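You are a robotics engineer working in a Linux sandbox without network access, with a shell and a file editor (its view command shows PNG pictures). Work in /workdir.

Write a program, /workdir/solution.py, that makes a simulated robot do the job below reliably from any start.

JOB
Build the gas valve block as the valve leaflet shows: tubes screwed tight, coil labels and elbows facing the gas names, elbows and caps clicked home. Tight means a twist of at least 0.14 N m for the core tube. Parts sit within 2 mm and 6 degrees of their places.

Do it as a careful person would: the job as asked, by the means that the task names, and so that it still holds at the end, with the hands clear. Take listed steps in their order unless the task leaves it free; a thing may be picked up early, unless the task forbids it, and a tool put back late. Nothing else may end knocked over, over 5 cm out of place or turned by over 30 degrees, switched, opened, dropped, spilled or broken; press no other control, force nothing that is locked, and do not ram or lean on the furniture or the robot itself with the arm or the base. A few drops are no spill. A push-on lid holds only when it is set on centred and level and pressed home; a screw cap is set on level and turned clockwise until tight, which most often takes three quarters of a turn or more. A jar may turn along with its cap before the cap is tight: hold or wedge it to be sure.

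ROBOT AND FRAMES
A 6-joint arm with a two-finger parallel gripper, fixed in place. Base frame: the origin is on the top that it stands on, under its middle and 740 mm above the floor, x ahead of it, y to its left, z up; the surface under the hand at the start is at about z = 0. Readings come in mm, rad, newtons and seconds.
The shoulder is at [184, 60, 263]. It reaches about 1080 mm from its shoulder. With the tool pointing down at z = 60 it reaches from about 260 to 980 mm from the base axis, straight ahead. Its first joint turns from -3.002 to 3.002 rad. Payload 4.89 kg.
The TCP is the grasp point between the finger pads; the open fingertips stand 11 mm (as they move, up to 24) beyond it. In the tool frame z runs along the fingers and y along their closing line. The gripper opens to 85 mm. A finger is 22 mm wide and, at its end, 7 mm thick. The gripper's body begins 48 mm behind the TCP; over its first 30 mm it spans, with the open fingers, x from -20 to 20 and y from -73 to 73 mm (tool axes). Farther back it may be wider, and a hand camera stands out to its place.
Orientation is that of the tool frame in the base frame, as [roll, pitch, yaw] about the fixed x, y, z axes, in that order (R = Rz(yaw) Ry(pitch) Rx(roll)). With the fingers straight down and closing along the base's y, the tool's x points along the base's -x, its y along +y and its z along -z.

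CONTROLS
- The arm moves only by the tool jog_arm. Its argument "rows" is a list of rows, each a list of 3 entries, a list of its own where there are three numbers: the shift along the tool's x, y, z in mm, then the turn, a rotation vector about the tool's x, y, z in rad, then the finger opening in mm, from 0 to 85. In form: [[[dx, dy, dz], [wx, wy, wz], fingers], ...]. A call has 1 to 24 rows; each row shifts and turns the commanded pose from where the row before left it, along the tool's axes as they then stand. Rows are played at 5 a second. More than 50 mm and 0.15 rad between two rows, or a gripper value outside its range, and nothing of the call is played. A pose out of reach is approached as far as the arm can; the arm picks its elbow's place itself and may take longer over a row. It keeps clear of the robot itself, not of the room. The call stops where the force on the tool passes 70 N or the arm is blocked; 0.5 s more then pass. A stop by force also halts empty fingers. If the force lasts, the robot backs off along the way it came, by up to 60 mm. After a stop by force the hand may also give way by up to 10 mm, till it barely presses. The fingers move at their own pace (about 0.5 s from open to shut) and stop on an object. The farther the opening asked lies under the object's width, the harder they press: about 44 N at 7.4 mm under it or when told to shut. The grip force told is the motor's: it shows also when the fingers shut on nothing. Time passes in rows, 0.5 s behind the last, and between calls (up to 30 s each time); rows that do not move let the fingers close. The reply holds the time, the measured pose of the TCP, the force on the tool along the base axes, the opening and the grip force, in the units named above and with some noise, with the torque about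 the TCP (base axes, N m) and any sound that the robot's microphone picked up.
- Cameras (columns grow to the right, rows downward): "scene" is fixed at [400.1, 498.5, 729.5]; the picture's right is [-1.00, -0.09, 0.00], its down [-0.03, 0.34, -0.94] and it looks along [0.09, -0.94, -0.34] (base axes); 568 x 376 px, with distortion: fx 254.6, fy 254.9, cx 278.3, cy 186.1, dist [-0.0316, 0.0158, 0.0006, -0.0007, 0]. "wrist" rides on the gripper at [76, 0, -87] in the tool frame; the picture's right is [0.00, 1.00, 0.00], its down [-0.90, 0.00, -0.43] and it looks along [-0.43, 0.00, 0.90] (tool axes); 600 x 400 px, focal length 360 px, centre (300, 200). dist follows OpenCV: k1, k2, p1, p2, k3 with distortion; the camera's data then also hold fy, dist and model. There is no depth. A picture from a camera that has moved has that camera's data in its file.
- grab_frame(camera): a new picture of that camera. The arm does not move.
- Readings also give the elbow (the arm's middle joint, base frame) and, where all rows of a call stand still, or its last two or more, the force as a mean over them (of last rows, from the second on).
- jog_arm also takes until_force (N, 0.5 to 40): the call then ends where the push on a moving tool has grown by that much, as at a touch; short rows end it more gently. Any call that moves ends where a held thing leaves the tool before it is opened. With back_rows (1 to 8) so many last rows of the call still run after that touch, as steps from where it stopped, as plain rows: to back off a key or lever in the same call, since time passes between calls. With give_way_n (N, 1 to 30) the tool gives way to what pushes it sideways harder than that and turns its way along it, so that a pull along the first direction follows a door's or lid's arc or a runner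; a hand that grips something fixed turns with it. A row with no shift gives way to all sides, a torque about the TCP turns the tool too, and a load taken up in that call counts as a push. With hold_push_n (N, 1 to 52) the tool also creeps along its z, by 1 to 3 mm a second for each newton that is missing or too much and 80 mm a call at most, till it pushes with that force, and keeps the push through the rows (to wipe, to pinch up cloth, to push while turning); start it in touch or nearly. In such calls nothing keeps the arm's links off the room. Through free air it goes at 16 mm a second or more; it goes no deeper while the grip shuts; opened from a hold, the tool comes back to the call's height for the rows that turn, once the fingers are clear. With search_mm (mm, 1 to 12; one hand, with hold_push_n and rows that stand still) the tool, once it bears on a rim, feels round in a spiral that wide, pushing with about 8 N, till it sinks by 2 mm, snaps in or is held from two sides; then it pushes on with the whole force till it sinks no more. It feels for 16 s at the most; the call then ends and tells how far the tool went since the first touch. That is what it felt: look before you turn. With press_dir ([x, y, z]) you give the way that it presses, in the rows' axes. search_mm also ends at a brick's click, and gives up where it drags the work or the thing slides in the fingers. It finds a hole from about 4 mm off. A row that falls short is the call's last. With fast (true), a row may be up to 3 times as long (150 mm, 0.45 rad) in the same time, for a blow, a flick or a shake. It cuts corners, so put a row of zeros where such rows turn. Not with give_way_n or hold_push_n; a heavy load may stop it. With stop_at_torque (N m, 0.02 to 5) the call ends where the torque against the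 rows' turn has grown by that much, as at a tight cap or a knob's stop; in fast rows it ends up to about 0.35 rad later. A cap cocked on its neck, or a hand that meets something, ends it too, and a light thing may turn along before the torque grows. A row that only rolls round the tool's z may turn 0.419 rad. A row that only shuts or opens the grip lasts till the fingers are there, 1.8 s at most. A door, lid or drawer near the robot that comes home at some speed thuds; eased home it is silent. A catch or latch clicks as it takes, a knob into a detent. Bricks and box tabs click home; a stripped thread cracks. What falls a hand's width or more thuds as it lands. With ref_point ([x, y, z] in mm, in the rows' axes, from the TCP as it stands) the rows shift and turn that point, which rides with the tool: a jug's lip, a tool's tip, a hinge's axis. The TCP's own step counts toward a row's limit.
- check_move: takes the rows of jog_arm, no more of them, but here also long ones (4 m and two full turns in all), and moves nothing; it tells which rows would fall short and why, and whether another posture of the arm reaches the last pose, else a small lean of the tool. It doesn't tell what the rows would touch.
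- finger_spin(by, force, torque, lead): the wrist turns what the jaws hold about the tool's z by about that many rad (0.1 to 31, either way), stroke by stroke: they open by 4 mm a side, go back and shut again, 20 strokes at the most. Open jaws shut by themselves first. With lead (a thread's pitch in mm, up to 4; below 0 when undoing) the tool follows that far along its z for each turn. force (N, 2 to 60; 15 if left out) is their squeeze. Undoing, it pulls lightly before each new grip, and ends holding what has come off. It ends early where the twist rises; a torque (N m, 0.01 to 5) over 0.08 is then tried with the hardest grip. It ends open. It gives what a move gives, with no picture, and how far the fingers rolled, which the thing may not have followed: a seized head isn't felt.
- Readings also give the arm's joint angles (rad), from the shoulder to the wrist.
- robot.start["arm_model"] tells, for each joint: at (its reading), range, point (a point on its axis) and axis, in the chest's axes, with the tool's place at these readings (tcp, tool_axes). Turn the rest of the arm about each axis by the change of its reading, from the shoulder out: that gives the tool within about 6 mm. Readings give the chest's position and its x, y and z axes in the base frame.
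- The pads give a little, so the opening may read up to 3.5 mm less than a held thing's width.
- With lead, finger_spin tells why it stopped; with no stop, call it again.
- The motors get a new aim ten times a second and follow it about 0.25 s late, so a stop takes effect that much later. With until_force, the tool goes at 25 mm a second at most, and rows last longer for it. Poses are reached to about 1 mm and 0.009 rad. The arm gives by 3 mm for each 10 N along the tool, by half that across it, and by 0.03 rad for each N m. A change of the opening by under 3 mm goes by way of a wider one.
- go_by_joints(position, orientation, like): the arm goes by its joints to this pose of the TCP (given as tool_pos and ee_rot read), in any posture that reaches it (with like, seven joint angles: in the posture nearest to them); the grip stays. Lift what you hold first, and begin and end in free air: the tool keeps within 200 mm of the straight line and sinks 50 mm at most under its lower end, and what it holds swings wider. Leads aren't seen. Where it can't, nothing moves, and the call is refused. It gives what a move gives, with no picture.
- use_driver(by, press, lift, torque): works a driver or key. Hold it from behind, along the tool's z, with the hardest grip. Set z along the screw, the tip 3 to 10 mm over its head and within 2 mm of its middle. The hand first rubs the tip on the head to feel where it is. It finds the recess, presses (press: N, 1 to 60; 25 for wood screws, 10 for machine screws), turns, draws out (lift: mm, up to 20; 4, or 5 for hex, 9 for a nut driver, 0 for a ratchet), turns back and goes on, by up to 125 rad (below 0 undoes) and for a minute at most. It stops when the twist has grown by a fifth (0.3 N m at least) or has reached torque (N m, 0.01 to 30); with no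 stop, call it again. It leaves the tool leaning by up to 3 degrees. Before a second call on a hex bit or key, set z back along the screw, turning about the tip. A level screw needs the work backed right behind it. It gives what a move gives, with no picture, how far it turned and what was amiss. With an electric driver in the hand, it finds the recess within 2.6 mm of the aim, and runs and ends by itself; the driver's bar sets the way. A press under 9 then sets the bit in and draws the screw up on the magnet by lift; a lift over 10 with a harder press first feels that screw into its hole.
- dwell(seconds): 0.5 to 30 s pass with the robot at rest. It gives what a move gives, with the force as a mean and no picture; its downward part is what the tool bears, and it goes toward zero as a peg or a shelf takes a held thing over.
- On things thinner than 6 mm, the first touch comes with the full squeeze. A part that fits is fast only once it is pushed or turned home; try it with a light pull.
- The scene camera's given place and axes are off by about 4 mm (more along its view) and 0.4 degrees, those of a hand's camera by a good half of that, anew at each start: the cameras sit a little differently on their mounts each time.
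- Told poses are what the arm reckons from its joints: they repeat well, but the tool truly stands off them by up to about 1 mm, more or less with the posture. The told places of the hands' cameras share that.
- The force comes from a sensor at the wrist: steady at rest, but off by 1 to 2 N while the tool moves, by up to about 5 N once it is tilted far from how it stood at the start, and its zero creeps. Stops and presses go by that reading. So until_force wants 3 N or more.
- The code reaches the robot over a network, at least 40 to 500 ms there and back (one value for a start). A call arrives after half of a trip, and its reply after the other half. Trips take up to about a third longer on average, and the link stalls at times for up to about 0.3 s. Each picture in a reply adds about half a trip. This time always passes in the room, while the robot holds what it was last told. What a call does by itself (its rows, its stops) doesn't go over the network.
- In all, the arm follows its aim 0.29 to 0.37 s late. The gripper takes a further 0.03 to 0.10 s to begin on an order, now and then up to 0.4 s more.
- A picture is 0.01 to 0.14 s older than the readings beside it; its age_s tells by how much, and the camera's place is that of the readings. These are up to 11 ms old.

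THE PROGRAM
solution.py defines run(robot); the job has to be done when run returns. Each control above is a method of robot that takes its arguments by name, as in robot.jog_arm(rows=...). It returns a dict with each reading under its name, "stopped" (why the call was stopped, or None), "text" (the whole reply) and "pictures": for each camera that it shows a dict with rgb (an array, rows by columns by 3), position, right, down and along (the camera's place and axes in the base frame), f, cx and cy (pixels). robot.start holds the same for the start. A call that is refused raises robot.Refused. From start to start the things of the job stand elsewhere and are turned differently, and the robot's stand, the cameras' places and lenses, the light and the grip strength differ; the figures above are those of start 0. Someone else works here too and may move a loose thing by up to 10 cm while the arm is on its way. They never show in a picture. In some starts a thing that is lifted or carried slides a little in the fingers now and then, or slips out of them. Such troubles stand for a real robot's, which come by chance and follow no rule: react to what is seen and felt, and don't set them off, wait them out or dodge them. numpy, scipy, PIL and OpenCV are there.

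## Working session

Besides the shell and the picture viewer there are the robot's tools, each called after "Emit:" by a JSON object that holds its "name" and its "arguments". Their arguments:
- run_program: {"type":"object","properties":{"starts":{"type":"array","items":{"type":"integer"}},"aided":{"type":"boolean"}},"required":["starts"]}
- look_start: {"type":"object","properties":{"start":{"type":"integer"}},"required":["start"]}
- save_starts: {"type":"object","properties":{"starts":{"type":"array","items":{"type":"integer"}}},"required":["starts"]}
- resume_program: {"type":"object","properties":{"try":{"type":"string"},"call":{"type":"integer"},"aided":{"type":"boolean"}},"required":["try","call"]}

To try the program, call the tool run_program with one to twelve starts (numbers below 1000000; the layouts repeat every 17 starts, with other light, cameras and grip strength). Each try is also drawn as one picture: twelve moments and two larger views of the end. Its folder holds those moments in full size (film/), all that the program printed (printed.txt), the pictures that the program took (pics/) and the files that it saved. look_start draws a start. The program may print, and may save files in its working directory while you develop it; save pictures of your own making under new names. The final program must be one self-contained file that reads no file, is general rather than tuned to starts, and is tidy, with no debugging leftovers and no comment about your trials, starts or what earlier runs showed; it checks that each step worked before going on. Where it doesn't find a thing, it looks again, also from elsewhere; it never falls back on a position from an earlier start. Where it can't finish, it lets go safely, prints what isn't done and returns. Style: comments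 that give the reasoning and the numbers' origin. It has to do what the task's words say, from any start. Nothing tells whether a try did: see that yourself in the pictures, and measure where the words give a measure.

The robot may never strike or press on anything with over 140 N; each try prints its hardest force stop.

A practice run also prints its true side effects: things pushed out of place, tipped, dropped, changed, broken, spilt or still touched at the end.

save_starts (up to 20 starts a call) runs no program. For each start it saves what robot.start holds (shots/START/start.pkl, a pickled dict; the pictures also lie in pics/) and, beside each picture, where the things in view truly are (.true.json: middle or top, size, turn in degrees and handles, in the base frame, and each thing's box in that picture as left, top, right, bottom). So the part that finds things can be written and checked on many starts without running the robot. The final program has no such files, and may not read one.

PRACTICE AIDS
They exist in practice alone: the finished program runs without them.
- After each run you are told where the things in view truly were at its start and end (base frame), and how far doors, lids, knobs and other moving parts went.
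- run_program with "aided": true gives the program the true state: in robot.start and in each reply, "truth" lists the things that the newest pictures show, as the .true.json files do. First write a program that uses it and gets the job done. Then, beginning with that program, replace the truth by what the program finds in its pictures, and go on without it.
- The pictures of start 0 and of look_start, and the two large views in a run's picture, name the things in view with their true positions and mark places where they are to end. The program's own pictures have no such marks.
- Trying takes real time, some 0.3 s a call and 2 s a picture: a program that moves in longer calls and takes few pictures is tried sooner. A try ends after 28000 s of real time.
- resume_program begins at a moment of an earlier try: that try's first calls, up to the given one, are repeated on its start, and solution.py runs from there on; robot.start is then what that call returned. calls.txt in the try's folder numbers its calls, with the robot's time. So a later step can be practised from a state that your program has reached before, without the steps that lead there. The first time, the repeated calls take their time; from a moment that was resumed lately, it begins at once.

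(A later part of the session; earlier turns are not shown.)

```bash
cd /workdir; python3 -c "
import json,numpy as np
for i in range(17):
    seen={}
    for c in ('scene','wrist'):
        for t in json.load(open(f'shots/{i}/pics/000_{c}.true.json'))['things']:
            seen[(t['name'],tuple(t['centre']))]=t
    for k in sorted(seen):
        t=seen[k]
        if t['name'] in ('gas manifold','plunger rack','red guide post') or 'rack' in t['name']: print(i,t)
        if 'elbow' in t['name']: print('   ',i,t['name'],t['centre'],t['yaw'],t['tilt'],t['foot_top_z'])
"
```

```text
    0 blue hose elbow [673.0, -70.0, 8.0] 157.0 90 [0.0, 16.0]
    0 green hose elbow [673.0, -436.0, 8.0] -26.0 90 [0.0, 16.0]
    0 red hose elbow [861.0, -173.0, 9.0] 96.0 37 [-13.0, 31.0]
    1 blue hose elbow [261.0, 892.0, 9.0] -47.0 37 [-13.0, 31.0]
1 {'name': 'gas manifold', 'centre': [290.0, 550.0, 22.0], 'size': [240.0, 116.0, 43.0], 'yaw': -90.0, 'tilt': 0, 'foot_top_z': [0.0, 43.0], 'box': [148, 164, 343, 248]}
    1 green hose elbow [426.0, 944.0, 8.0] -16.0 90 [0.0, 16.0]
    1 red hose elbow [447.0, 734.0, 8.0] 67.0 90 [0.0, 16.0]
    2 blue hose elbow [912.0, -250.0, 9.0] 79.0 37 [-13.0, 31.0]
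2 {'name': 'coil rack', 'centre': [319.0, -228.0, 8.0], 'size': [180.0, 150.0, 16.0], 'yaw': 178.0, 'tilt': 0, 'foot_top_z': [0.0, 16.0], 'box': [329, 0, 488, 138]}
    2 green hose elbow [844.0, -349.0, 8.0] 165.0 90 [0.0, 16.0]
    2 red hose elbow [600.0, -121.0, 8.0] 58.0 90 [0.0, 16.0]
    3 blue hose elbow [714.0, -95.0, 9.0] -123.0 37 [-13.0, 31.0]
    3 green hose elbow [588.0, -348.0, 8.0] 99.0 90 [0.0, 16.0]
    3 red hose elbow [739.0, -389.0, 8.0] 94.0 90 [0.0, 16.0]
    4 blue hose elbow [162.0, 770.0, 9.0] 40.0 37 [-13.0, 31.0]
    4 green hose elbow [391.0, 681.0, 8.0] 148.0 90 [0.0, 16.0]
    4 red hose elbow [159.0, 936.0, 8.0] 70.0 90 [0.0, 16.0]
    5 blue hose elbow [711.0, 503.0, 9.0] -119.0 37 [-13.0, 31.0]
    5 green hose elbow [782.0, 235.0, 8.0] 151.0 90 [0.0, 16.0]
5 {'name': 'red guide post', 'centre': [352.0, -194.0, 43.0], 'size': [21.0, 21.0, 72.0], 'yaw': -135.0, 'tilt': 0, 'foot_top_z': [7.0, 79.0], 'box': [227, 10, 256, 36]}
    5 red hose elbow [640.0, 78.0, 8.0] -5.0 90 [0.0, 16.0]
    6 blue hose elbow [366.0, -65.0, 16.0] -77.0 90 [0.0, 33.0]
    6 green hose elbow [141.0, -346.0, 8.0] -100.0 90 [0.0, 16.0]
6 {'name': 'plunger rack', 'centre': [304.0, -173.0, 10.0], 'size': [160.0, 180.0, 19.0], 'yaw': -90.0, 'tilt': 0, 'foot_top_z': [0.0, 19.0]}
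    6 red hose elbow [165.0, -245.0, 8.0] -79.0 90 [0.0, 16.0]
    7 blue hose elbow [508.0, -339.0, 9.0] -172.0 37 [-13.0, 31.0]
7 {'name': 'gas manifold', 'centre': [550.0, -240.0, 22.0], 'size': [240.0, 116.0, 43.0], 'yaw': -180.0, 'tilt': 0, 'foot_top_z': [0.0, 43.0], 'box': [258, 62, 381, 276]}
    7 green hose elbow [646.0, -345.0, 8.0] -23.0 90 [0.0, 16.0]
    7 red hose elbow [512.0, -108.0, 8.0] -140.0 90 [0.0, 16.0]
    8 blue hose elbow [619.0, -401.0, 9.0] 73.0 37 [-13.0, 31.0]
8 {'name': 'coil rack', 'centre': [265.0, -290.0, 8.0], 'size': [180.0, 150.0, 16.0], 'yaw': -180.0, 'tilt': 0, 'foot_top_z': [0.0, 16.0], 'box': [375, 85, 537, 236]}
    8 green hose elbow [885.0, -436.0, 8.0] 75.0 90 [0.0, 16.0]
    8 red hose elbow [753.0, -425.0, 8.0] -99.0 90 [0.0, 16.0]
    9 blue hose elbow [894.0, -268.0, 9.0] -87.0 37 [-13.0, 31.0]
    9 green hose elbow [689.0, -172.0, 8.0] 22.0 90 [0.0, 16.0]
9 {'name': 'plunger rack', 'centre': [735.0, -290.0, 10.0], 'size': [160.0, 180.0, 19.0], 'yaw': -180.0, 'tilt': 0, 'foot_top_z': [0.0, 19.0], 'box': [0, 106, 178, 235]}
    9 red hose elbow [844.0, -266.0, 8.0] -158.0 90 [0.0, 16.0]
    10 blue hose elbow [154.0, 582.0, 9.0] -69.0 37 [-13.0, 31.0]
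    10 green hose elbow [385.0, 661.0, 8.0] -169.0 90 [0.0, 16.0]
    10 red hose elbow [173.0, 624.0, 8.0] 38.0 90 [0.0, 16.0]
    11 blue hose elbow [408.0, 941.0, 9.0] -7.0 37 [-13.0, 31.0]
11 {'name': 'coil rack', 'centre': [293.0, 406.0, 8.0], 'size': [180.0, 150.0, 16.0], 'yaw': -93.0, 'tilt': 0, 'foot_top_z': [0.0, 16.0], 'box': [194, 194, 337, 296]}
    11 green hose elbow [57.0, 738.0, 8.0] -32.0 90 [0.0, 16.0]
    11 red hose elbow [449.0, 897.0, 8.0] -59.0 90 [0.0, 16.0]
    12 blue hose elbow [361.0, 527.0, 9.0] 52.0 37 [-13.0, 31.0]
    12 green hose elbow [67.0, 849.0, 8.0] -71.0 90 [0.0, 16.0]
12 {'name': 'red guide post', 'centre': [336.0, 112.0, 43.0], 'size': [21.0, 21.0, 72.0], 'yaw': -90.0, 'tilt': 0, 'foot_top_z': [7.0, 79.0], 'box': [125, 15, 172, 44]}
    12 red hose elbow [104.0, 782.0, 8.0] -47.0 90 [0.0, 16.0]
    13 blue hose elbow [836.0, -421.0, 9.0] 95.0 37 [-13.0, 31.0]
13 {'name': 'gas manifold', 'centre': [500.0, -290.0, 22.0], 'size': [240.0, 116.0, 43.0], 'yaw': -180.0, 'tilt': 0, 'foot_top_z': [0.0, 43.0], 'box': [297, 135, 408, 321]}
    13 green hose elbow [816.0, -143.0, 8.0] -156.0 90 [0.0, 16.0]
    13 red hose elbow [659.0, -106.0, 8.0] -146.0 90 [0.0, 16.0]
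    14 blue hose elbow [325.0, 583.0, 9.0] -163.0 37 [-13.0, 31.0]
14 {'name': 'coil rack', 'centre': [240.0, 365.0, 8.0], 'size': [180.0, 150.0, 16.0], 'yaw': -90.0, 'tilt': 0, 'foot_top_z': [0.0, 16.0], 'box': [223, 0, 438, 83]}
    14 green hose elbow [296.0, 736.0, 16.0] 177.0 90 [0.0, 33.0]
    14 red hose elbow [315.0, 633.0, 8.0] 0.0 63 [-10.0, 26.0]
    15 blue hose elbow [41.0, 708.0, 9.0] -139.0 37 [-13.0, 31.0]
15 {'name': 'coil rack', 'centre': [259.0, 351.0, 8.0], 'size': [180.0, 150.0, 16.0], 'yaw': -90.0, 'tilt': 0, 'foot_top_z': [0.0, 16.0], 'box': [165, 65, 339, 198]}
    15 green hose elbow [115.0, 596.0, 8.0] 135.0 90 [0.0, 16.0]
    15 red hose elbow [174.0, 681.0, 8.0] 119.0 90 [0.0, 16.0]
    16 blue hose elbow [508.0, -816.0, 9.0] -158.0 37 [-13.0, 31.0]
    16 green hose elbow [540.0, -689.0, 16.0] -50.0 90 [0.0, 33.0]
    16 red hose elbow [225.0, -897.0, 8.0] -45.0 90 [0.0, 16.0]
```

Emit:
{"name": "look_start", "arguments": {"start": 7}}

```text
t: 0.0
tool_pos: [475.7, -258.0, 282.5]
ee_rot: [-3.141, 0.0, -3.142]
force: [0.0, 0.0, 0.0]
torque: [0.0, 0.0, 0.0]
width: 85.2
gripper_force: 0.0
joint angles: [-0.833, 0.033, 0.0, 1.967, 2.002, 1.571, -0.833]
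elbow: [75.1, -6.0, 688.0]
chest position: [0.1, -0.1, 263.0]
chest axes: [[1.0, 0.0, 0.0], [0.0, 1.0, 0.0], [0.0, 0.0, 1.0]]
pictures: runs/002_start7/pics/000_scene.png, runs/002_start7/pics/000_wrist.png
```

View /workdir/runs/002_start7/pics/000_wrist.png

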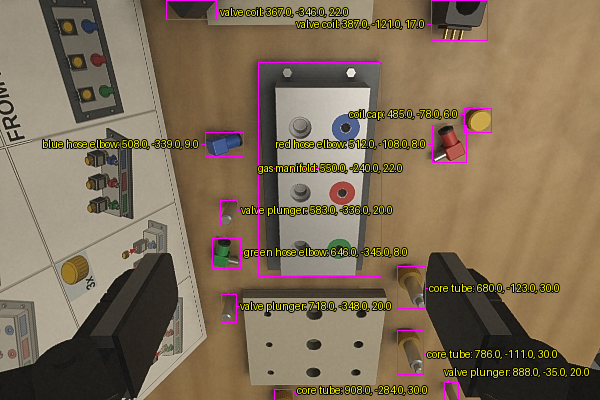

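```bash
cd /workdir; mkdir -p dev; cat > dev/base.py <<'EOF'
import numpy as np, cv2, time, pickle
from scipy.spatial.transform import Rotation as Rot
def rpy(e): return Rot.from_euler('xyz', e).as_matrix()
def unit(v): v=np.asarray(v,float); return v/np.linalg.norm(v)
CAMP=np.array([76.,0,-87]); CAMR=np.array([[0,1,0],[-0.9026,0,-0.4305],[-0.4305,0,0.9026]]).T
def cam_pose(pos, target, right):
    a=unit(np.array(target,float)-pos); r=unit(np.array(right)-a*np.dot(right,a)); d=np.cross(a,r)
    R=np.c_[r,d,a]@CAMR.T
    return np.array(pos)-R@CAMP, R
def down(yaw):
    # tool x points along yaw
    x=np.array([np.cos(yaw),np.sin(yaw),0]); z=np.array([0,0,-1.]); return np.c_[x,np.cross(z,x),z]
class A:
    def __init__(s,robot):
        s.r=robot; s.last=robot.start; s.w=85.
    def pose(s): return np.array(s.last['tool_pos']), rpy(s.last['ee_rot'])
    def rows(s,p1,R1,w=None,step=48,ang=0.14):
        p0,R0=s.pose(); w=s.w if w is None else w
        rv=Rot.from_matrix(R0.T@R1).as_rotvec()
        n=int(max(1,np.ceil(np.linalg.norm(p1-p0)/step),np.ceil(np.linalg.norm(rv)/ang)))
        rows=[];R=R0
        for i in range(n):
            rows.append([(R.T@(p1-p0)/n).tolist(),(rv/n).tolist(),float(w)]); R=R@Rot.from_rotvec(rv/n).as_matrix()
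        return rows
    def go(s,p1,R1,w=None,step=48,ang=0.14,**kw):
        p1=np.array(p1,float)
        if w is not None: s.w=w
        rows=s.rows(p1,R1,None,step,ang)
        for i in range(0,len(rows),24):
            t=time.time()
            s.last=s.r.jog_arm(rows=rows[i:i+24],**kw)
            if s.last['stopped']: print('STOP',s.last['stopped']); break
        p,R=s.pose()
        print('go',np.round(p1,1),'err',np.round(p-p1,1),round(Rot.from_matrix(R.T@R1).magnitude(),4),'t',s.last['t'],'F',s.last['force'],'w',s.last['width'],'pics',list(s.last.get('pictures',{})),'real %.1f'%(time.time()-t))
        return s.last
    def shot(s,cam='wrist'):
        t=time.time()
        r=s.r.grab_frame(camera=cam); 
        print('shot real %.1f'%(time.time()-t))
        return r
EOF
cat dev/base.py > solution.py; cat >> solution.py <<'EOF'
def run(robot):
    a=A(robot)
    print(robot.start.get('truth'))
    print([m for m in dir(robot) if not m.startswith('_')])
    # leaflet
    n=np.array([0,0.89,0.45])
    a.go([480,-300,320],down(np.pi))
    print(a.last['text']); print(a.last.keys())
    p,R=cam_pose(np.array([488,-520,133])+n*330,[488,-520,133],[-1,0,0])
    print(robot.check_move(rows=a.rows(p,R,step=4000,ang=7)))
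    a.go(p,R); r=a.shot(); print(r['text'],r.keys())
    up=np.array([0,-0.45,0.89])
    for v in (60,-50):
      for x in (640,540,440,340):
        c=np.array([x,-520,133])+up*v
        p,R=cam_pose(c+n*185,c-up*10,[-1,0,0])
        a.go(p,R); a.shot()
EOF
```

```text
(no output)
```

Emit:
{"name": "run_program", "arguments": {"starts": [0], "aided": true}}

```text
start 0: the program ran to its end; ended at 15 s after 20 calls; force stops 0; side effects: none; picture: runs/003_start0/film.png
truly, at the start (base frame, mm): valve plunger middle [592.0, -388.0, 20.0], turned -146.0 degrees; valve coil middle [207.0, -434.0, 17.0], turned -89.0 degrees; valve plunger middle [899.0, -345.0, 20.0], turned -48.0 degrees; valve coil middle [289.0, -306.0, 22.0], turned 153.0 degrees; valve plunger middle [763.0, -166.0, 20.0], turned -92.0 degrees; valve coil middle [236.0, -128.0, 17.0], turned 112.0 degrees; core tube middle [837.0, -384.0, 30.0], turned -62.0 degrees; coil cap middle [606.0, -161.0, 6.0], turned 40.0 degrees; green hose elbow middle [673.0, -436.0, 8.0], turned -26.0 degrees; core tube middle [715.0, -135.0, 12.0], turned -167.0 degrees; coil cap middle [396.0, -197.0, 6.0], turned 71.0 degrees; red hose elbow middle [861.0, -173.0, 9.0], turned 96.0 degrees; core tube middle [760.0, -443.0, 30.0], turned 77.0 degrees; coil cap middle [328.0, -251.0, 11.0], turned -81.0 degrees; blue hose elbow middle [673.0, -70.0, 8.0], turned 157.0 degrees; valve leaflet middle [488.0, -550.0, 133.0], turned 179.0 degrees
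truly, at the end (base frame, mm): valve plunger middle [592.0, -388.0, 20.0], turned -146.0 degrees; valve coil middle [207.0, -434.0, 17.0], turned -89.0 degrees; valve plunger middle [899.0, -345.0, 20.0], turned -48.0 degrees; valve coil middle [289.0, -306.0, 22.0], turned 153.0 degrees; valve plunger middle [763.0, -166.0, 20.0], turned -92.0 degrees; valve coil middle [236.0, -128.0, 17.0], turned 112.0 degrees; core tube middle [837.0, -384.0, 30.0], turned -62.0 degrees; coil cap middle [606.0, -161.0, 6.0], turned 40.0 degrees; green hose elbow middle [673.0, -436.0, 8.0], turned -26.0 degrees; core tube middle [715.0, -135.0, 12.0], turned -167.0 degrees; coil cap middle [396.0, -197.0, 6.0], turned 71.0 degrees; red hose elbow middle [861.0, -173.0, 9.0], turned 96.0 degrees; core tube middle [760.0, -443.0, 30.0], turned 77.0 degrees; coil cap middle [328.0, -251.0, 11.0], turned -81.0 degrees; blue hose elbow middle [673.0, -70.0, 8.0], turned 157.0 degrees; gas manifold middle [500.0, -290.0, 22.0], turned -180.0 degrees
4.0, 30.0], 'size': [28.0, 28.0, 60.0], 'yaw': -62.0, 'tilt': 0, 'foot_top_z': [0.0, 60.0]}, {'name': 'coil cap', 'centre': [606.0, -161.0, 6.0], 'size': [22.0, 22.0, 12.0], 'yaw': 40.0, 'tilt': 0, 'foot_top_z': [0.0, 13.0]}, {'name': 'green hose elbow', 'centre': [673.0, -436.0, 8.0], 'size': [16.0, 32.0, 31.0], 'yaw': -26.0, 'tilt': 90, 'foot_top_z': [0.0, 16.0]}, {'name': 'core tube', 'centre': [715.0, -135.0, 12.0], 'size': [28.0, 28.0, 60.0], 'yaw': -167.0, 'tilt': 99, 'foot_top_z': [-13.0, 36.0]}, {'name': 'coil cap', 'centre': [396.0, -197.0, 6.0], 'size': [22.0, 22.0, 12.0], 'yaw': 71.0, 'tilt': 0, 'foot_top_z': [0.0, 13.0]}, {'name': 'red hose elbow', 'centre': [861.0, -173.0, 9.0], 'size': [16.0, 32.0, 31.0], 'yaw': 96.0, 'tilt':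 37, 'foot_top_z': [-13.0, 31.0]}, {'name': 'core tube', 'centre': [760.0, -443.0, 30.0], 'size': [28.0, 28.0, 60.0], 'yaw': 77.0, 'tilt': 0, 'foot_top_z': [0.0, 60.0]}, {'name': 'coil cap', 'centre': [328.0, -251.0, 11.0], 'size': [22.0, 22.0, 12.0], 'yaw': -81.0, 'tilt': 0, 'foot_top_z': [5.0, 18.0]}, {'name': 'blue hose elbow', 'centre': [673.0, -70.0, 8.0], 'size': [16.0, 32.0, 31.0], 'yaw': 157.0, 'tilt': 90, 'foot_top_z': [0.0, 16.0]}, {'name': 'gas manifold', 'centre': [500.0, -290.0, 22.0], 'size': [240.0, 116.0, 43.0], 'yaw': -180.0, 'tilt': 0, 'foot_top_z': [0.0, 43.0]}], 'pictures': {}}
go [ 488.  -311.5  203.5] err [-3.   3.6 38.8] 0.6965 t 4.6 F [0.2, -0.1, 0.2] w 85.3 pics [] real 1.4
shot real 1.0
taken dict_keys(['stopped', 'text', 'taken', 'truth', 'pictures'])
go [ 640.  -463.2  187.2] err [-155.   155.3   54.9] 0.667 t 6.0 F [0.2, -0.1, 0.2] w 85.3 pics [] real 0.6
shot real 1.0
go [ 540.  -463.2  187.2] err [-55.  155.3  54.9] 0.667 t 7.4 F [0.4, -0.1, 0.3] w 85.3 pics [] real 0.6
shot real 0.7
go [ 440.  -463.2  187.2] err [ 45.  155.3  54.9] 0.667 t 8.7 F [0.2, 0.0, 0.3] w 85.3 pics [] real 0.7
shot real 0.7
go [ 340.  -463.2  187.2] err [145.  155.3  54.9] 0.667 t 10.0 F [0.3, -0.1, 0.0] w 85.3 pics [] real 0.6
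shot real 0.7
go [ 640.  -413.7   89.3] err [-155.   105.8  152.8] 0.667 t 11.2 F [0.5, -0.1, 0.1] w 85.3 pics [] real 0.6
shot real 1.0
go [ 540.  -413.7   89.3] err [-55.  105.8 152.8] 0.667 t 12.5 F [0.2, -0.1, 0.0] w 85.3 pics [] real 0.6
shot real 0.6
go [ 440.  -413.7   89.3] err [ 45.  105.8 152.8] 0.667 t 13.8 F [0.2, -0.1, 0.0] w 85.3 pics [] real 0.6
shot real 0.7
go [ 340.  -413.7   89.3] err [145.  105.8 152.8] 0.667 t 15.1 F [0.3, 0.0, -0.2] w 85.3 pics [] real 0.6
shot real 0.7
```

```bash
cd /workdir; cut -c1-600 runs/003_start0/printed.txt | head -60; cat runs/003_start0/calls.txt | cut -c1-200; ls runs/003_start0 runs/003_start0/*/
```

```text
[{'name': 'valve plunger', 'centre': [592.0, -388.0, 20.0], 'size': [12.0, 12.0, 40.0], 'yaw': -146.0, 'tilt': 0, 'foot_top_z': [0.0, 40.0]}, {'name': 'valve coil', 'centre': [207.0, -434.0, 17.0], 'size': [32.0, 47.0, 34.0], 'yaw': -89.0, 'tilt': 0, 'foot_top_z': [0.0, 34.0]}, {'name': 'valve plunger', 'centre': [899.0, -345.0, 20.0], 'size': [12.0, 12.0, 40.0], 'yaw': -48.0, 'tilt': 0, 'foot_top_z': [0.0, 40.0]}, {'name': 'valve coil', 'centre': [289.0, -306.0, 22.0], 'size': [32.0, 47.0, 34.0], 'yaw': 153.0, 'tilt': 0, 'foot_top_z': [5.0, 39.0]}, {'name': 'valve plunger', 'centre': [763.0, 
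['Refused', 'start']
go [ 480. -300.  320.] err [0.4 0.3 0.4] 0.0026 t 1.4 F [-0.4, 0.2, 0.3] w 85.3 pics [] real 0.8
t: 1.4
tool_pos: [480.4, -299.7, 320.4]
ee_rot: [-3.14, -0.002, -3.141]
force: [-0.4, 0.2, 0.3]
torque: [0.0, -0.07, 0.01]
width: 85.3
gripper_force: 0.1
joint angles: [-0.881, 0.063, 0.0, 1.833, 1.897, 1.574, -0.88]
elbow: [82.0, -16.1, 687.0]
joints allow a turn about the tool's z of: [3.84, -2.094]
chest position: [0.0, 0.1, 263.0]
chest axes: [[1.0, 0.0001, 0.0], [-0.0001, 1.0, 0.0], [0.0, 0.0, 1.0]]
dict_keys(['stopped', 'text', 't', 'tool_pos', 'ee_rot', 'force', 'torque', 'width', 'gripper_force', 'joint angles', 'elbow', "joints allow a turn about the tool's z of", 'chest position', 'chest axes', 'truth', 'pictures'])
{'stopped': None, 'text': "would fall short: row 1 (row 1: the arm would meet the robot's body; short by 39.0 mm and 0.698 rad; another posture of the arm reaches the last pose)", 'would fall short': "row 1 (row 1: the arm would meet the robot's body; short by 39.0 mm and 0.698 rad; another posture of the arm reaches the last pose)", 'truth': [{'name': 'valve plunger', 'centre': [592.0, -388.0, 20.0], 'size': [12.0, 12.0, 40.0], 'yaw': -146.0, 'tilt': 0, 'foot_top_z': [0.0, 40.0]}, {'name': 'valve coil', 'centre': [207.0, -434.0, 17.0], 'size': [32.0, 47.0, 34.0], 'yaw': -89.0, 'tilt': 0, 'foo
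go [ 488.  -311.5  203.5] err [-3.   3.6 38.8] 0.6965 t 4.6 F [0.2, -0.1, 0.2] w 85.3 pics [] real 1.4
shot real 1.0
taken dict_keys(['stopped', 'text', 'taken', 'truth', 'pictures'])
go [ 640.  -463.2  187.2] err [-155.   155.3   54.9] 0.667 t 6.0 F [0.2, -0.1, 0.2] w 85.3 pics [] real 0.6
shot real 1.0
go [ 540.  -463.2  187.2] err [-55.  155.3  54.9] 0.667 t 7.4 F [0.4, -0.1, 0.3] w 85.3 pics [] real 0.6
shot real 0.7
go [ 440.  -463.2  187.2] err [ 45.  155.3  54.9] 0.667 t 8.7 F [0.2, 0.0, 0.3] w 85.3 pics [] real 0.7
shot real 0.7
go [ 340.  -463.2  187.2] err [145.  155.3  54.9] 0.667 t 10.0 F [0.3, -0.1, 0.0] w 85.3 pics [] real 0.6
shot real 0.7
go [ 640.  -413.7   89.3] err [-155.   105.8  152.8] 0.667 t 11.2 F [0.5, -0.1, 0.1] w 85.3 pics [] real 0.6
shot real 1.0
go [ 540.  -413.7   89.3] err [-55.  105.8 152.8] 0.667 t 12.5 F [0.2, -0.1, 0.0] w 85.3 pics [] real 0.6
shot real 0.6
go [ 440.  -413.7   89.3] err [ 45.  105.8 152.8] 0.667 t 13.8 F [0.2, -0.1, 0.0] w 85.3 pics [] real 0.6
shot real 0.7
go [ 340.  -413.7   89.3] err [145.  105.8 152.8] 0.667 t 15.1 F [0.3, 0.0, -0.2] w 85.3 pics [] real 0.6
shot real 0.7
1 1.4 s jog_arm
2 1.6 s check_move
3 4.6 s jog_arm
4 4.8 s grab_frame
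5 6.0 s jog_arm
6 6.2 s grab_frame
7 7.4 s jog_arm
8 7.5 s grab_frame
9 8.7 s jog_arm
10 8.8 s grab_frame
11 10.0 s jog_arm
12 10.1 s grab_frame
13 11.2 s jog_arm
14 11.4 s grab_frame
15 12.5 s jog_arm
16 12.7 s grab_frame
17 13.8 s jog_arm
18 14.0 s grab_frame
19 15.1 s jog_arm
20 15.2 s grab_frame
runs/003_start0:
calls.txt
film
film.png
pics
printed.txt
solution.py

runs/003_start0/film/:
00_0s.png
01_0s.png
02_6s.png
03_6s.png
04_6s.png
05_6s.png
06_11s.png
07_11s.png
08_11s.png
09_11s.png
10_15s.png
11_15s.png

runs/003_start0/pics/:
000_scene.json
000_scene.png
000_wrist.json
000_wrist.png
004_wrist.json
004_wrist.png
007_wrist.json
007_wrist.png
009_wrist.json
009_wrist.png
011_wrist.json
011_wrist.png
013_wrist.json
013_wrist.png
016_wrist.json
016_wrist.png
018_wrist.json
018_wrist.png
020_wrist.json
020_wrist.png
022_wrist.json
022_wrist.png
```

View /workdir/runs/003_start0/film.png

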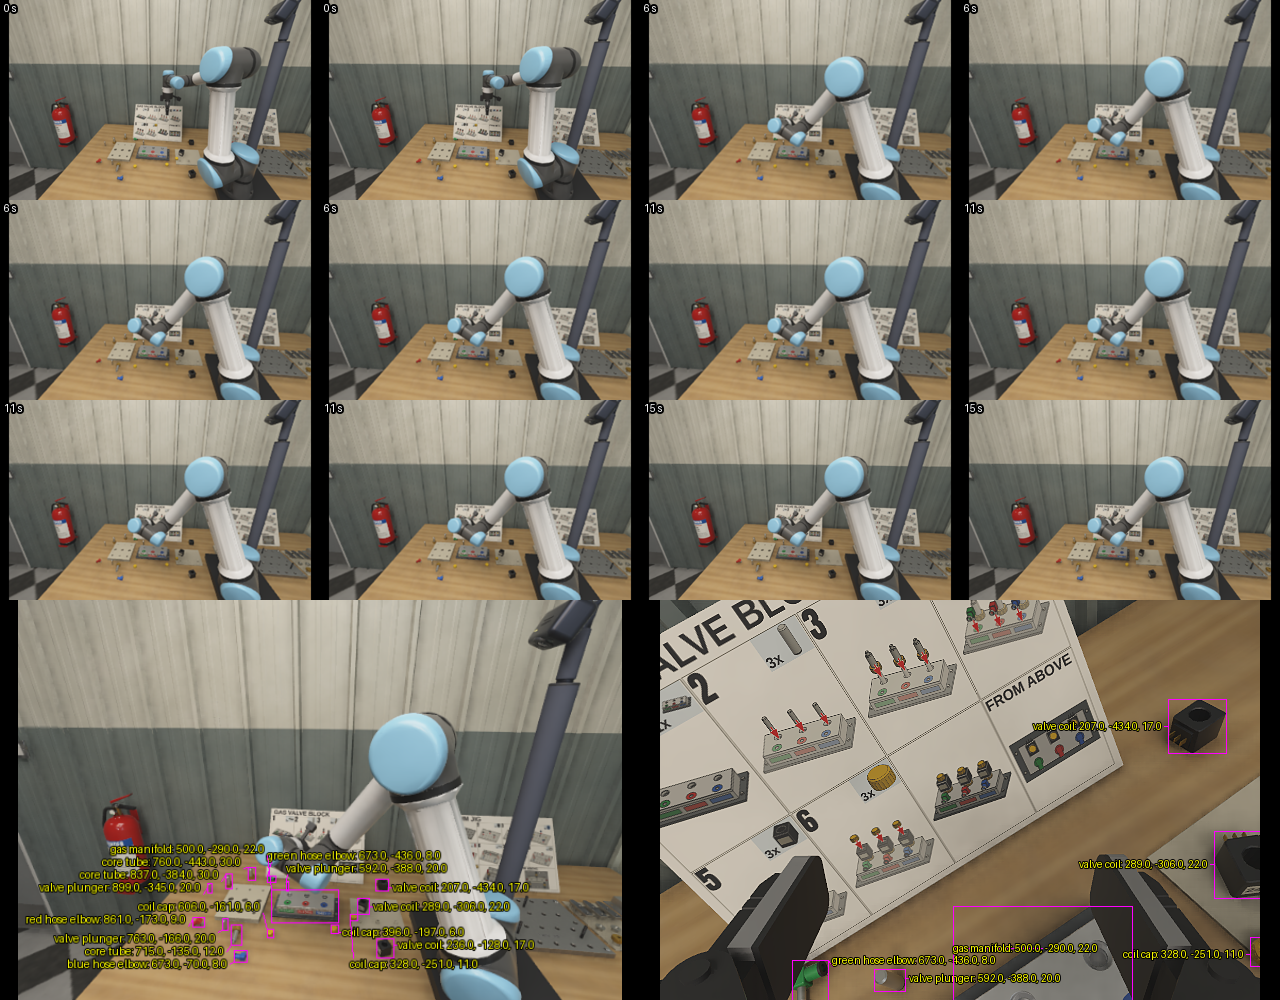

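```bash
cd /workdir; cat >> dev/base.py <<'EOF'
def feasible(a,p,R):
    r=a.r.check_move(rows=a.rows(np.array(p,float),R,step=4000,ang=7))
    return 'would fall short' not in r or r['would fall short'] in (None,'none'), r['text']
EOF
cat dev/base.py > solution.py; cat >> solution.py <<'EOF'
def run(robot):
    a=A(robot)
    a.go([480,-300,320],down(np.pi))
    print(feasible(a,[480,-300,300],down(np.pi)))
    up=np.array([0,-0.45,0.89])
    n=unit([0,0.89,0.65])
    for v in (70,-50):
      for x in ((640,540,440,340) if v>0 else (340,440,540,640)):
        c=np.array([x,-510,133])+up*v
        for right in ([0,1,0],[-0.5,1,0],[-1,1,0],[-1,.5,0],[-1,0,0])[::-1]:
            p,R=cam_pose(c+n*200,c-up*15,right)
            ok,t=feasible(a,p,R); print(x,v,right,t)
            if ok:
                a.go(p,R); a.shot(); break
EOF
```

```text
(no output)
```

Emit:
{"name": "run_program", "arguments": {"starts": [0]}}

```text
start 0: the program ran to its end; ended at 18 s after 26 calls; force stops 0; side effects: none; picture: runs/004_start0/film.png
truly, at the start (base frame, mm): valve plunger middle [592.0, -388.0, 20.0], turned -146.0 degrees; valve coil middle [207.0, -434.0, 17.0], turned -89.0 degrees; valve plunger middle [899.0, -345.0, 20.0], turned -48.0 degrees; valve coil middle [289.0, -306.0, 22.0], turned 153.0 degrees; valve plunger middle [763.0, -166.0, 20.0], turned -92.0 degrees; valve coil middle [236.0, -128.0, 17.0], turned 112.0 degrees; core tube middle [837.0, -384.0, 30.0], turned -62.0 degrees; coil cap middle [606.0, -161.0, 6.0], turned 40.0 degrees; green hose elbow middle [673.0, -436.0, 8.0], turned -26.0 degrees; core tube middle [715.0, -135.0, 12.0], turned -167.0 degrees; coil cap middle [396.0, -197.0, 6.0], turned 71.0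 degrees; red hose elbow middle [861.0, -173.0, 9.0], turned 96.0 degrees; core tube middle [760.0, -443.0, 30.0], turned 77.0 degrees; coil cap middle [328.0, -251.0, 11.0], turned -81.0 degrees; blue hose elbow middle [673.0, -70.0, 8.0], turned 157.0 degrees; valve leaflet middle [488.0, -550.0, 133.0], turned 179.0 degrees
truly, at the end (base frame, mm): valve plunger middle [592.0, -388.0, 20.0], turned -146.0 degrees; valve plunger middle [899.0, -345.0, 20.0], turned -48.0 degrees; valve plunger middle [763.0, -166.0, 20.0], turned -92.0 degrees; valve coil middle [236.0, -128.0, 17.0], turned 112.0 degrees; core tube middle [837.0, -384.0, 30.0], turned -62.0 degrees; coil cap middle [606.0, -161.0, 6.0], turned 40.0 degrees; green hose elbow middle [673.0, -436.0, 8.0], turned -26.0 degrees; core tube middle [715.0, -135.0, 12.0], turned -167.0 degrees; red hose elbow middle [861.0, -173.0, 9.0], turned 96.0 degrees; core tube middle [760.0, -443.0, 30.0], turned 77.0 degrees; blue hose elbow middle [673.0, -70.0, 8.0], turned 157.0 degrees; gas manifold middle [505.0, -291.0, 22.0], turned 180.0 degrees; valve leaflet middle [488.0, -550.0, 133.0], turned 179.0 degrees; coil rack middle [289.0, -306.0, 8.0], turned -179.0 degrees; plunger rack middle [735.0, -290.0, 10.0], turned -180.0 degrees
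go [ 480. -300.  320.] err [-0.3  0.2  0.4] 0.0026 t 1.4 F [-0.2, -0.2, 0.5] w 85.3 pics [] real 0.8
(True, 'every row is in reach')
640 70 [-1, 0, 0] every row is in reach
go [ 640.  -444.7  217.5] err [ 0.6 -0.1  0.8] 0.0059 t 5.4 F [-0.6, 0.2, 0.1] w 85.3 pics [] real 2.0
shot real 1.3
540 70 [-1, 0, 0] every row is in reach
go [ 540.  -444.7  217.5] err [ 0.1 -0.8 -0.4] 0.0055 t 7.2 F [-0.7, -0.2, -0.3] w 85.3 pics [] real 0.7
shot real 0.7
440 70 [-1, 0, 0] every row is in reach
go [ 440.  -444.7  217.5] err [-0.1  0.5 -0.6] 0.0021 t 9.1 F [-0.5, -0.1, 0.1] w 85.3 pics [] real 0.8
shot real 0.7
340 70 [-1, 0, 0] every row is in reach
go [ 340.  -444.7  217.5] err [-0.1  0.5  0.2] 0.0012 t 10.9 F [-0.6, -0.1, 0.2] w 85.3 pics [] real 0.8
shot real 1.2
340 -50 [-1, 0, 0] every row is in reach
go [ 340.  -390.7  110.7] err [-0.4 -0.2  0.1] 0.0035 t 12.8 F [-0.8, -0.2, -0.1] w 85.3 pics [] real 0.9
shot real 0.9
440 -50 [-1, 0, 0] every row is in reach
STOP stopped in row 3: the arm was blocked; the commanded pose is now the measured one
go [ 440.  -390.7  110.7] err [-61.8  -0.5  -0.5] 0.004 t 14.4 F [-0.6, -0.5, 0.0] w 85.3 pics [] real 1.1
shot real 0.9
540 -50 [-1, 0, 0] every row is in reach
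STOP stopped in row 4: the arm was blocked (forearm on something outside); the commanded pose is now the measured one
go [ 540.  -390.7  110.7] err [-82.7  -1.   -0.3] 0.004 t 16.4 F [-0.5, -0.5, 0.5] w 85.3 pics [] real 1.5
shot real 1.2
640 -50 [-1, 0, 0] every row is in reach
STOP stopped in row 2: the arm was blocked (forearm on something outside); the commanded pose is now the measured one
go [ 640.  -390.7  110.7] err [-177.9   -1.2   -0.8] 0.0022 t 17.8 F [-0.4, -0.1, -0.2] w 85.3 pics [] real 0.8
shot real 0.8
```

```bash
cd /workdir; ls runs/004_start0/pics; cat > dev/mont.py <<'EOF'
import cv2,sys,numpy as np,os
def mont(files,out,cols=3,scale=1.0,crop=None):
    ims=[]
    for f in files:
        im=cv2.imread(f)
        if crop: im=im[crop[1]:crop[3],crop[0]:crop[2]]
        im=cv2.resize(im,None,fx=scale,fy=scale,interpolation=cv2.INTER_CUBIC if scale>1 else cv2.INTER_AREA)
        if ims and im.shape!=ims[0].shape: im=cv2.resize(im,ims[0].shape[1::-1])
        cv2.putText(im,os.path.basename(f)[:-4],(4,16),0,0.5,(0,255,255),1)
        ims.append(im)
    while len(ims)%cols: ims.append(ims[0]*0)
    cv2.imwrite(out,np.vstack([np.hstack(ims[i:i+cols]) for i in range(0,len(ims),cols)]))
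if __name__=='__main__':
    out=sys.argv[1]; cols=int(sys.argv[2]); sc=float(sys.argv[3]); a=sys.argv[4:]; crop=None
    if ',' in a[0]: crop=[int(x) for x in a[0].split(',')]; a=a[1:]
    mont(a,out,cols,sc,crop)
EOF
python3 dev/mont.py v/a.png 2 1.5 $(ls runs/004_start0/pics/*wrist.png | sed -n 2,7p)
```

```text
000_scene.json
000_scene.png
000_wrist.json
000_wrist.png
006_wrist.json
006_wrist.png
009_wrist.json
009_wrist.png
012_wrist.json
012_wrist.png
016_wrist.json
016_wrist.png
019_wrist.json
019_wrist.png
022_wrist.json
022_wrist.png
026_wrist.json
026_wrist.png
029_wrist.json
029_wrist.png
```

View /workdir/v/a.png

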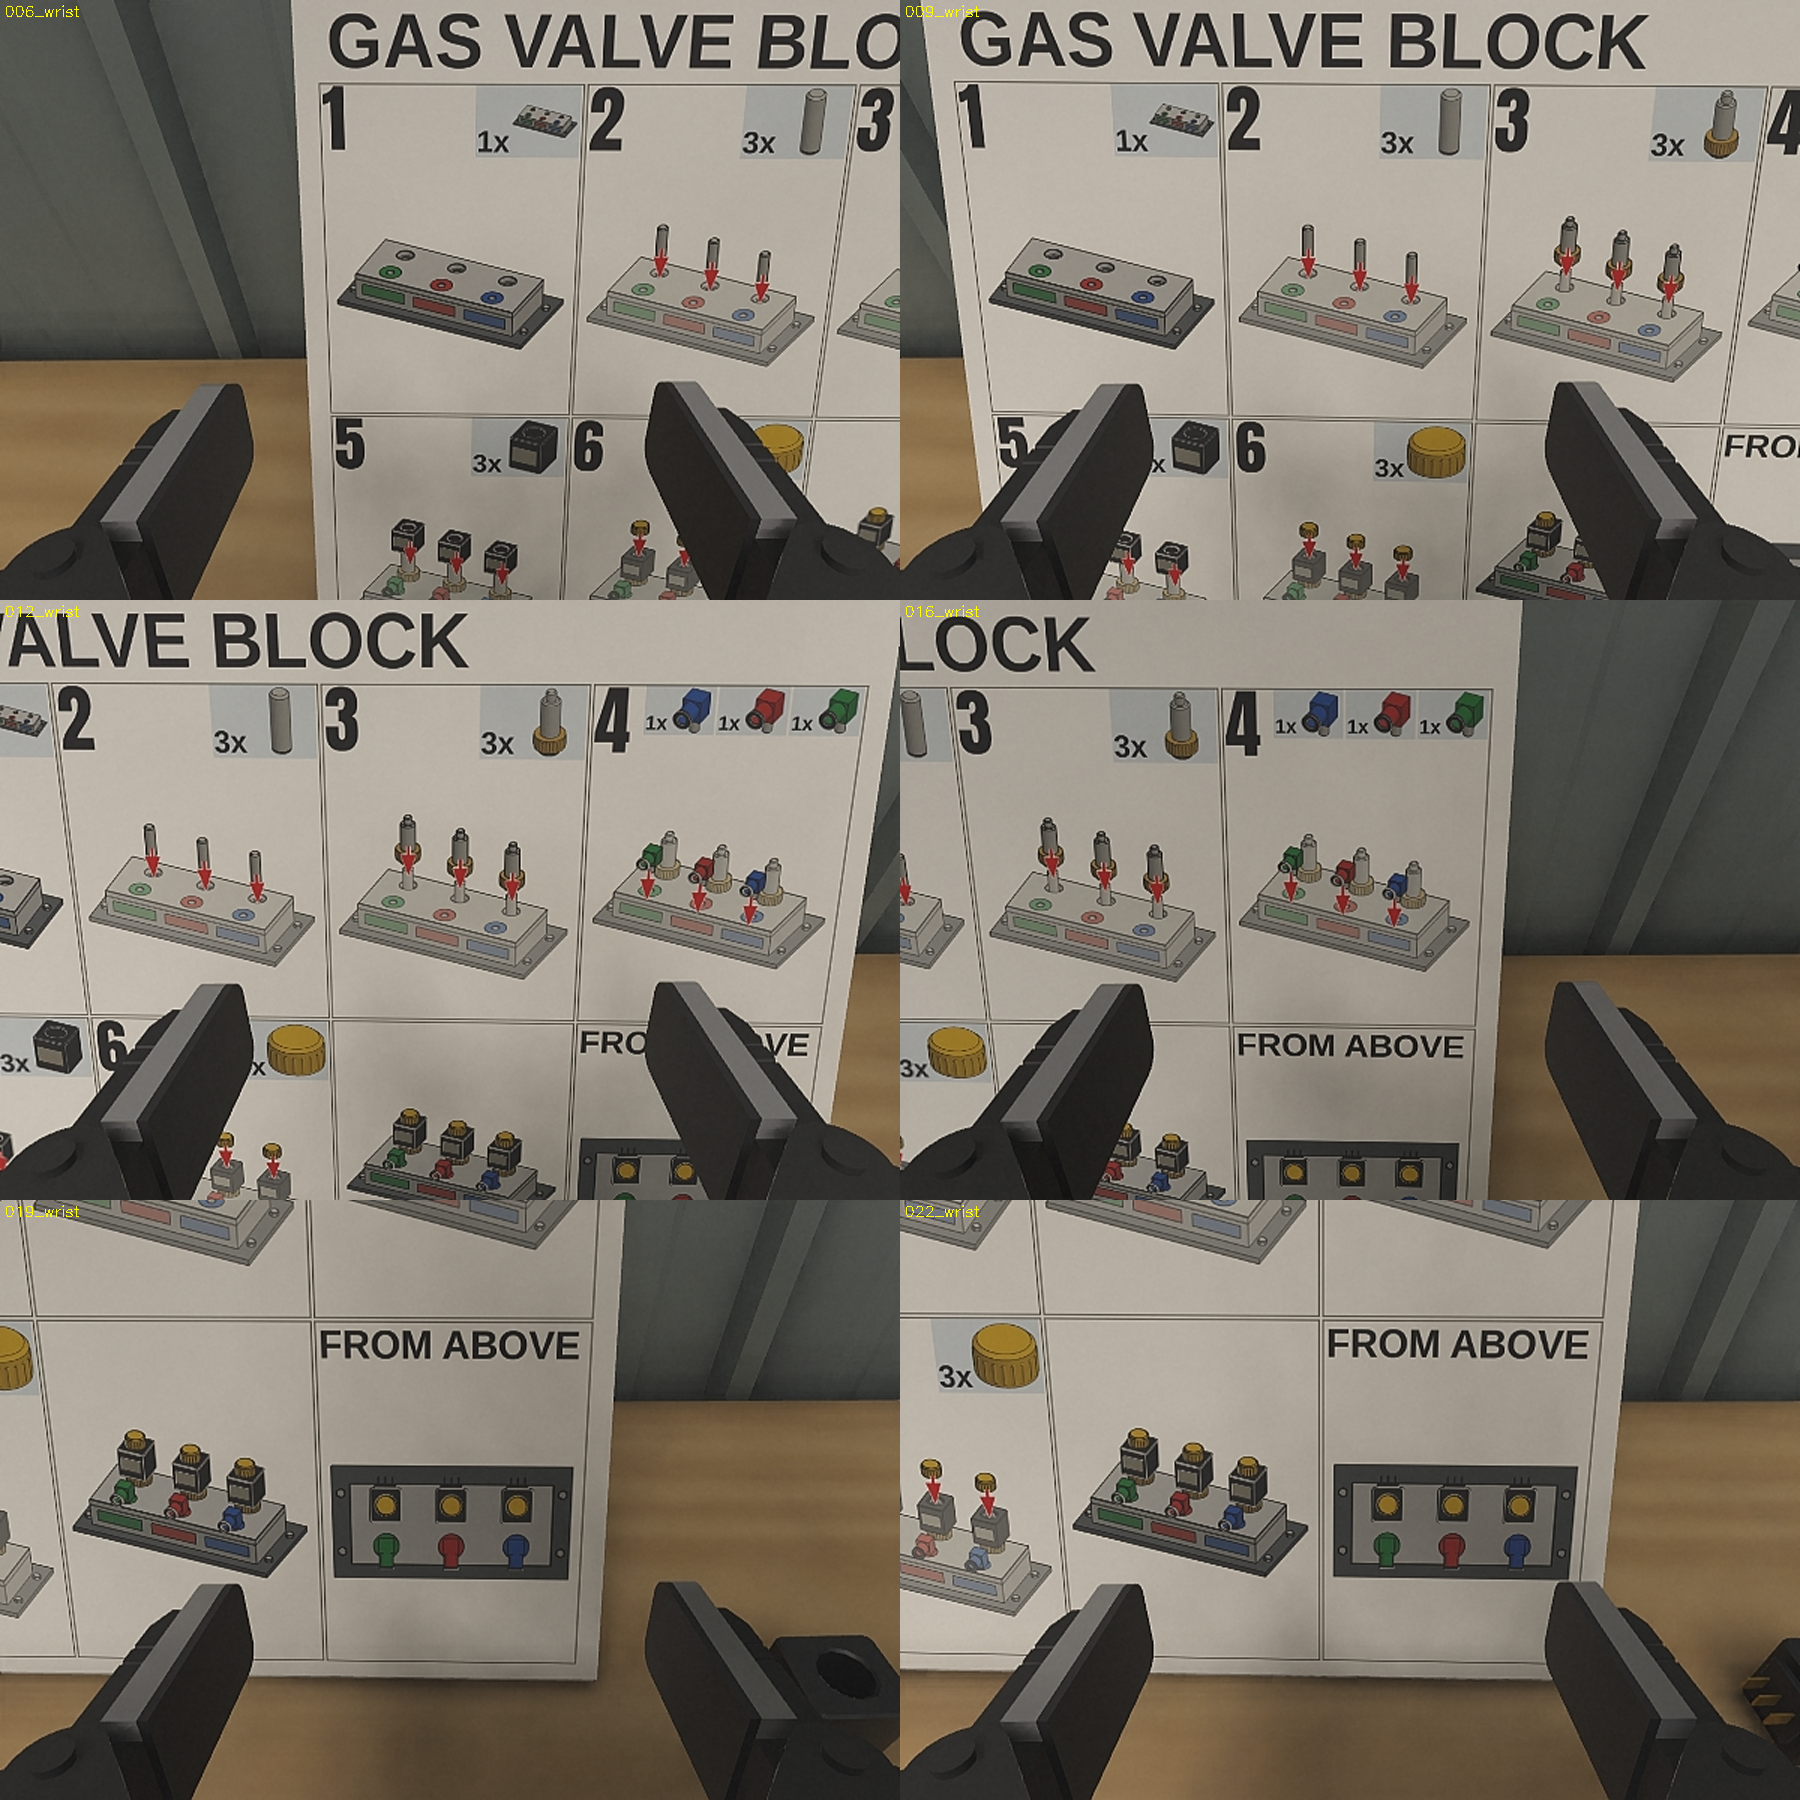

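```bash
cd /workdir; ls runs/004_start0/film; python3 dev/mont.py v/a.png 2 2 100,80,450,376 $(ls runs/004_start0/film/*.png | sed -n '4p;8p;10p;12p')
```

```text
00_0s.png
01_0s.png
02_5s.png
03_5s.png
04_5s.png
05_11s.png
06_11s.png
07_16s.png
08_16s.png
09_16s.png
10_18s.png
11_18s.png
```

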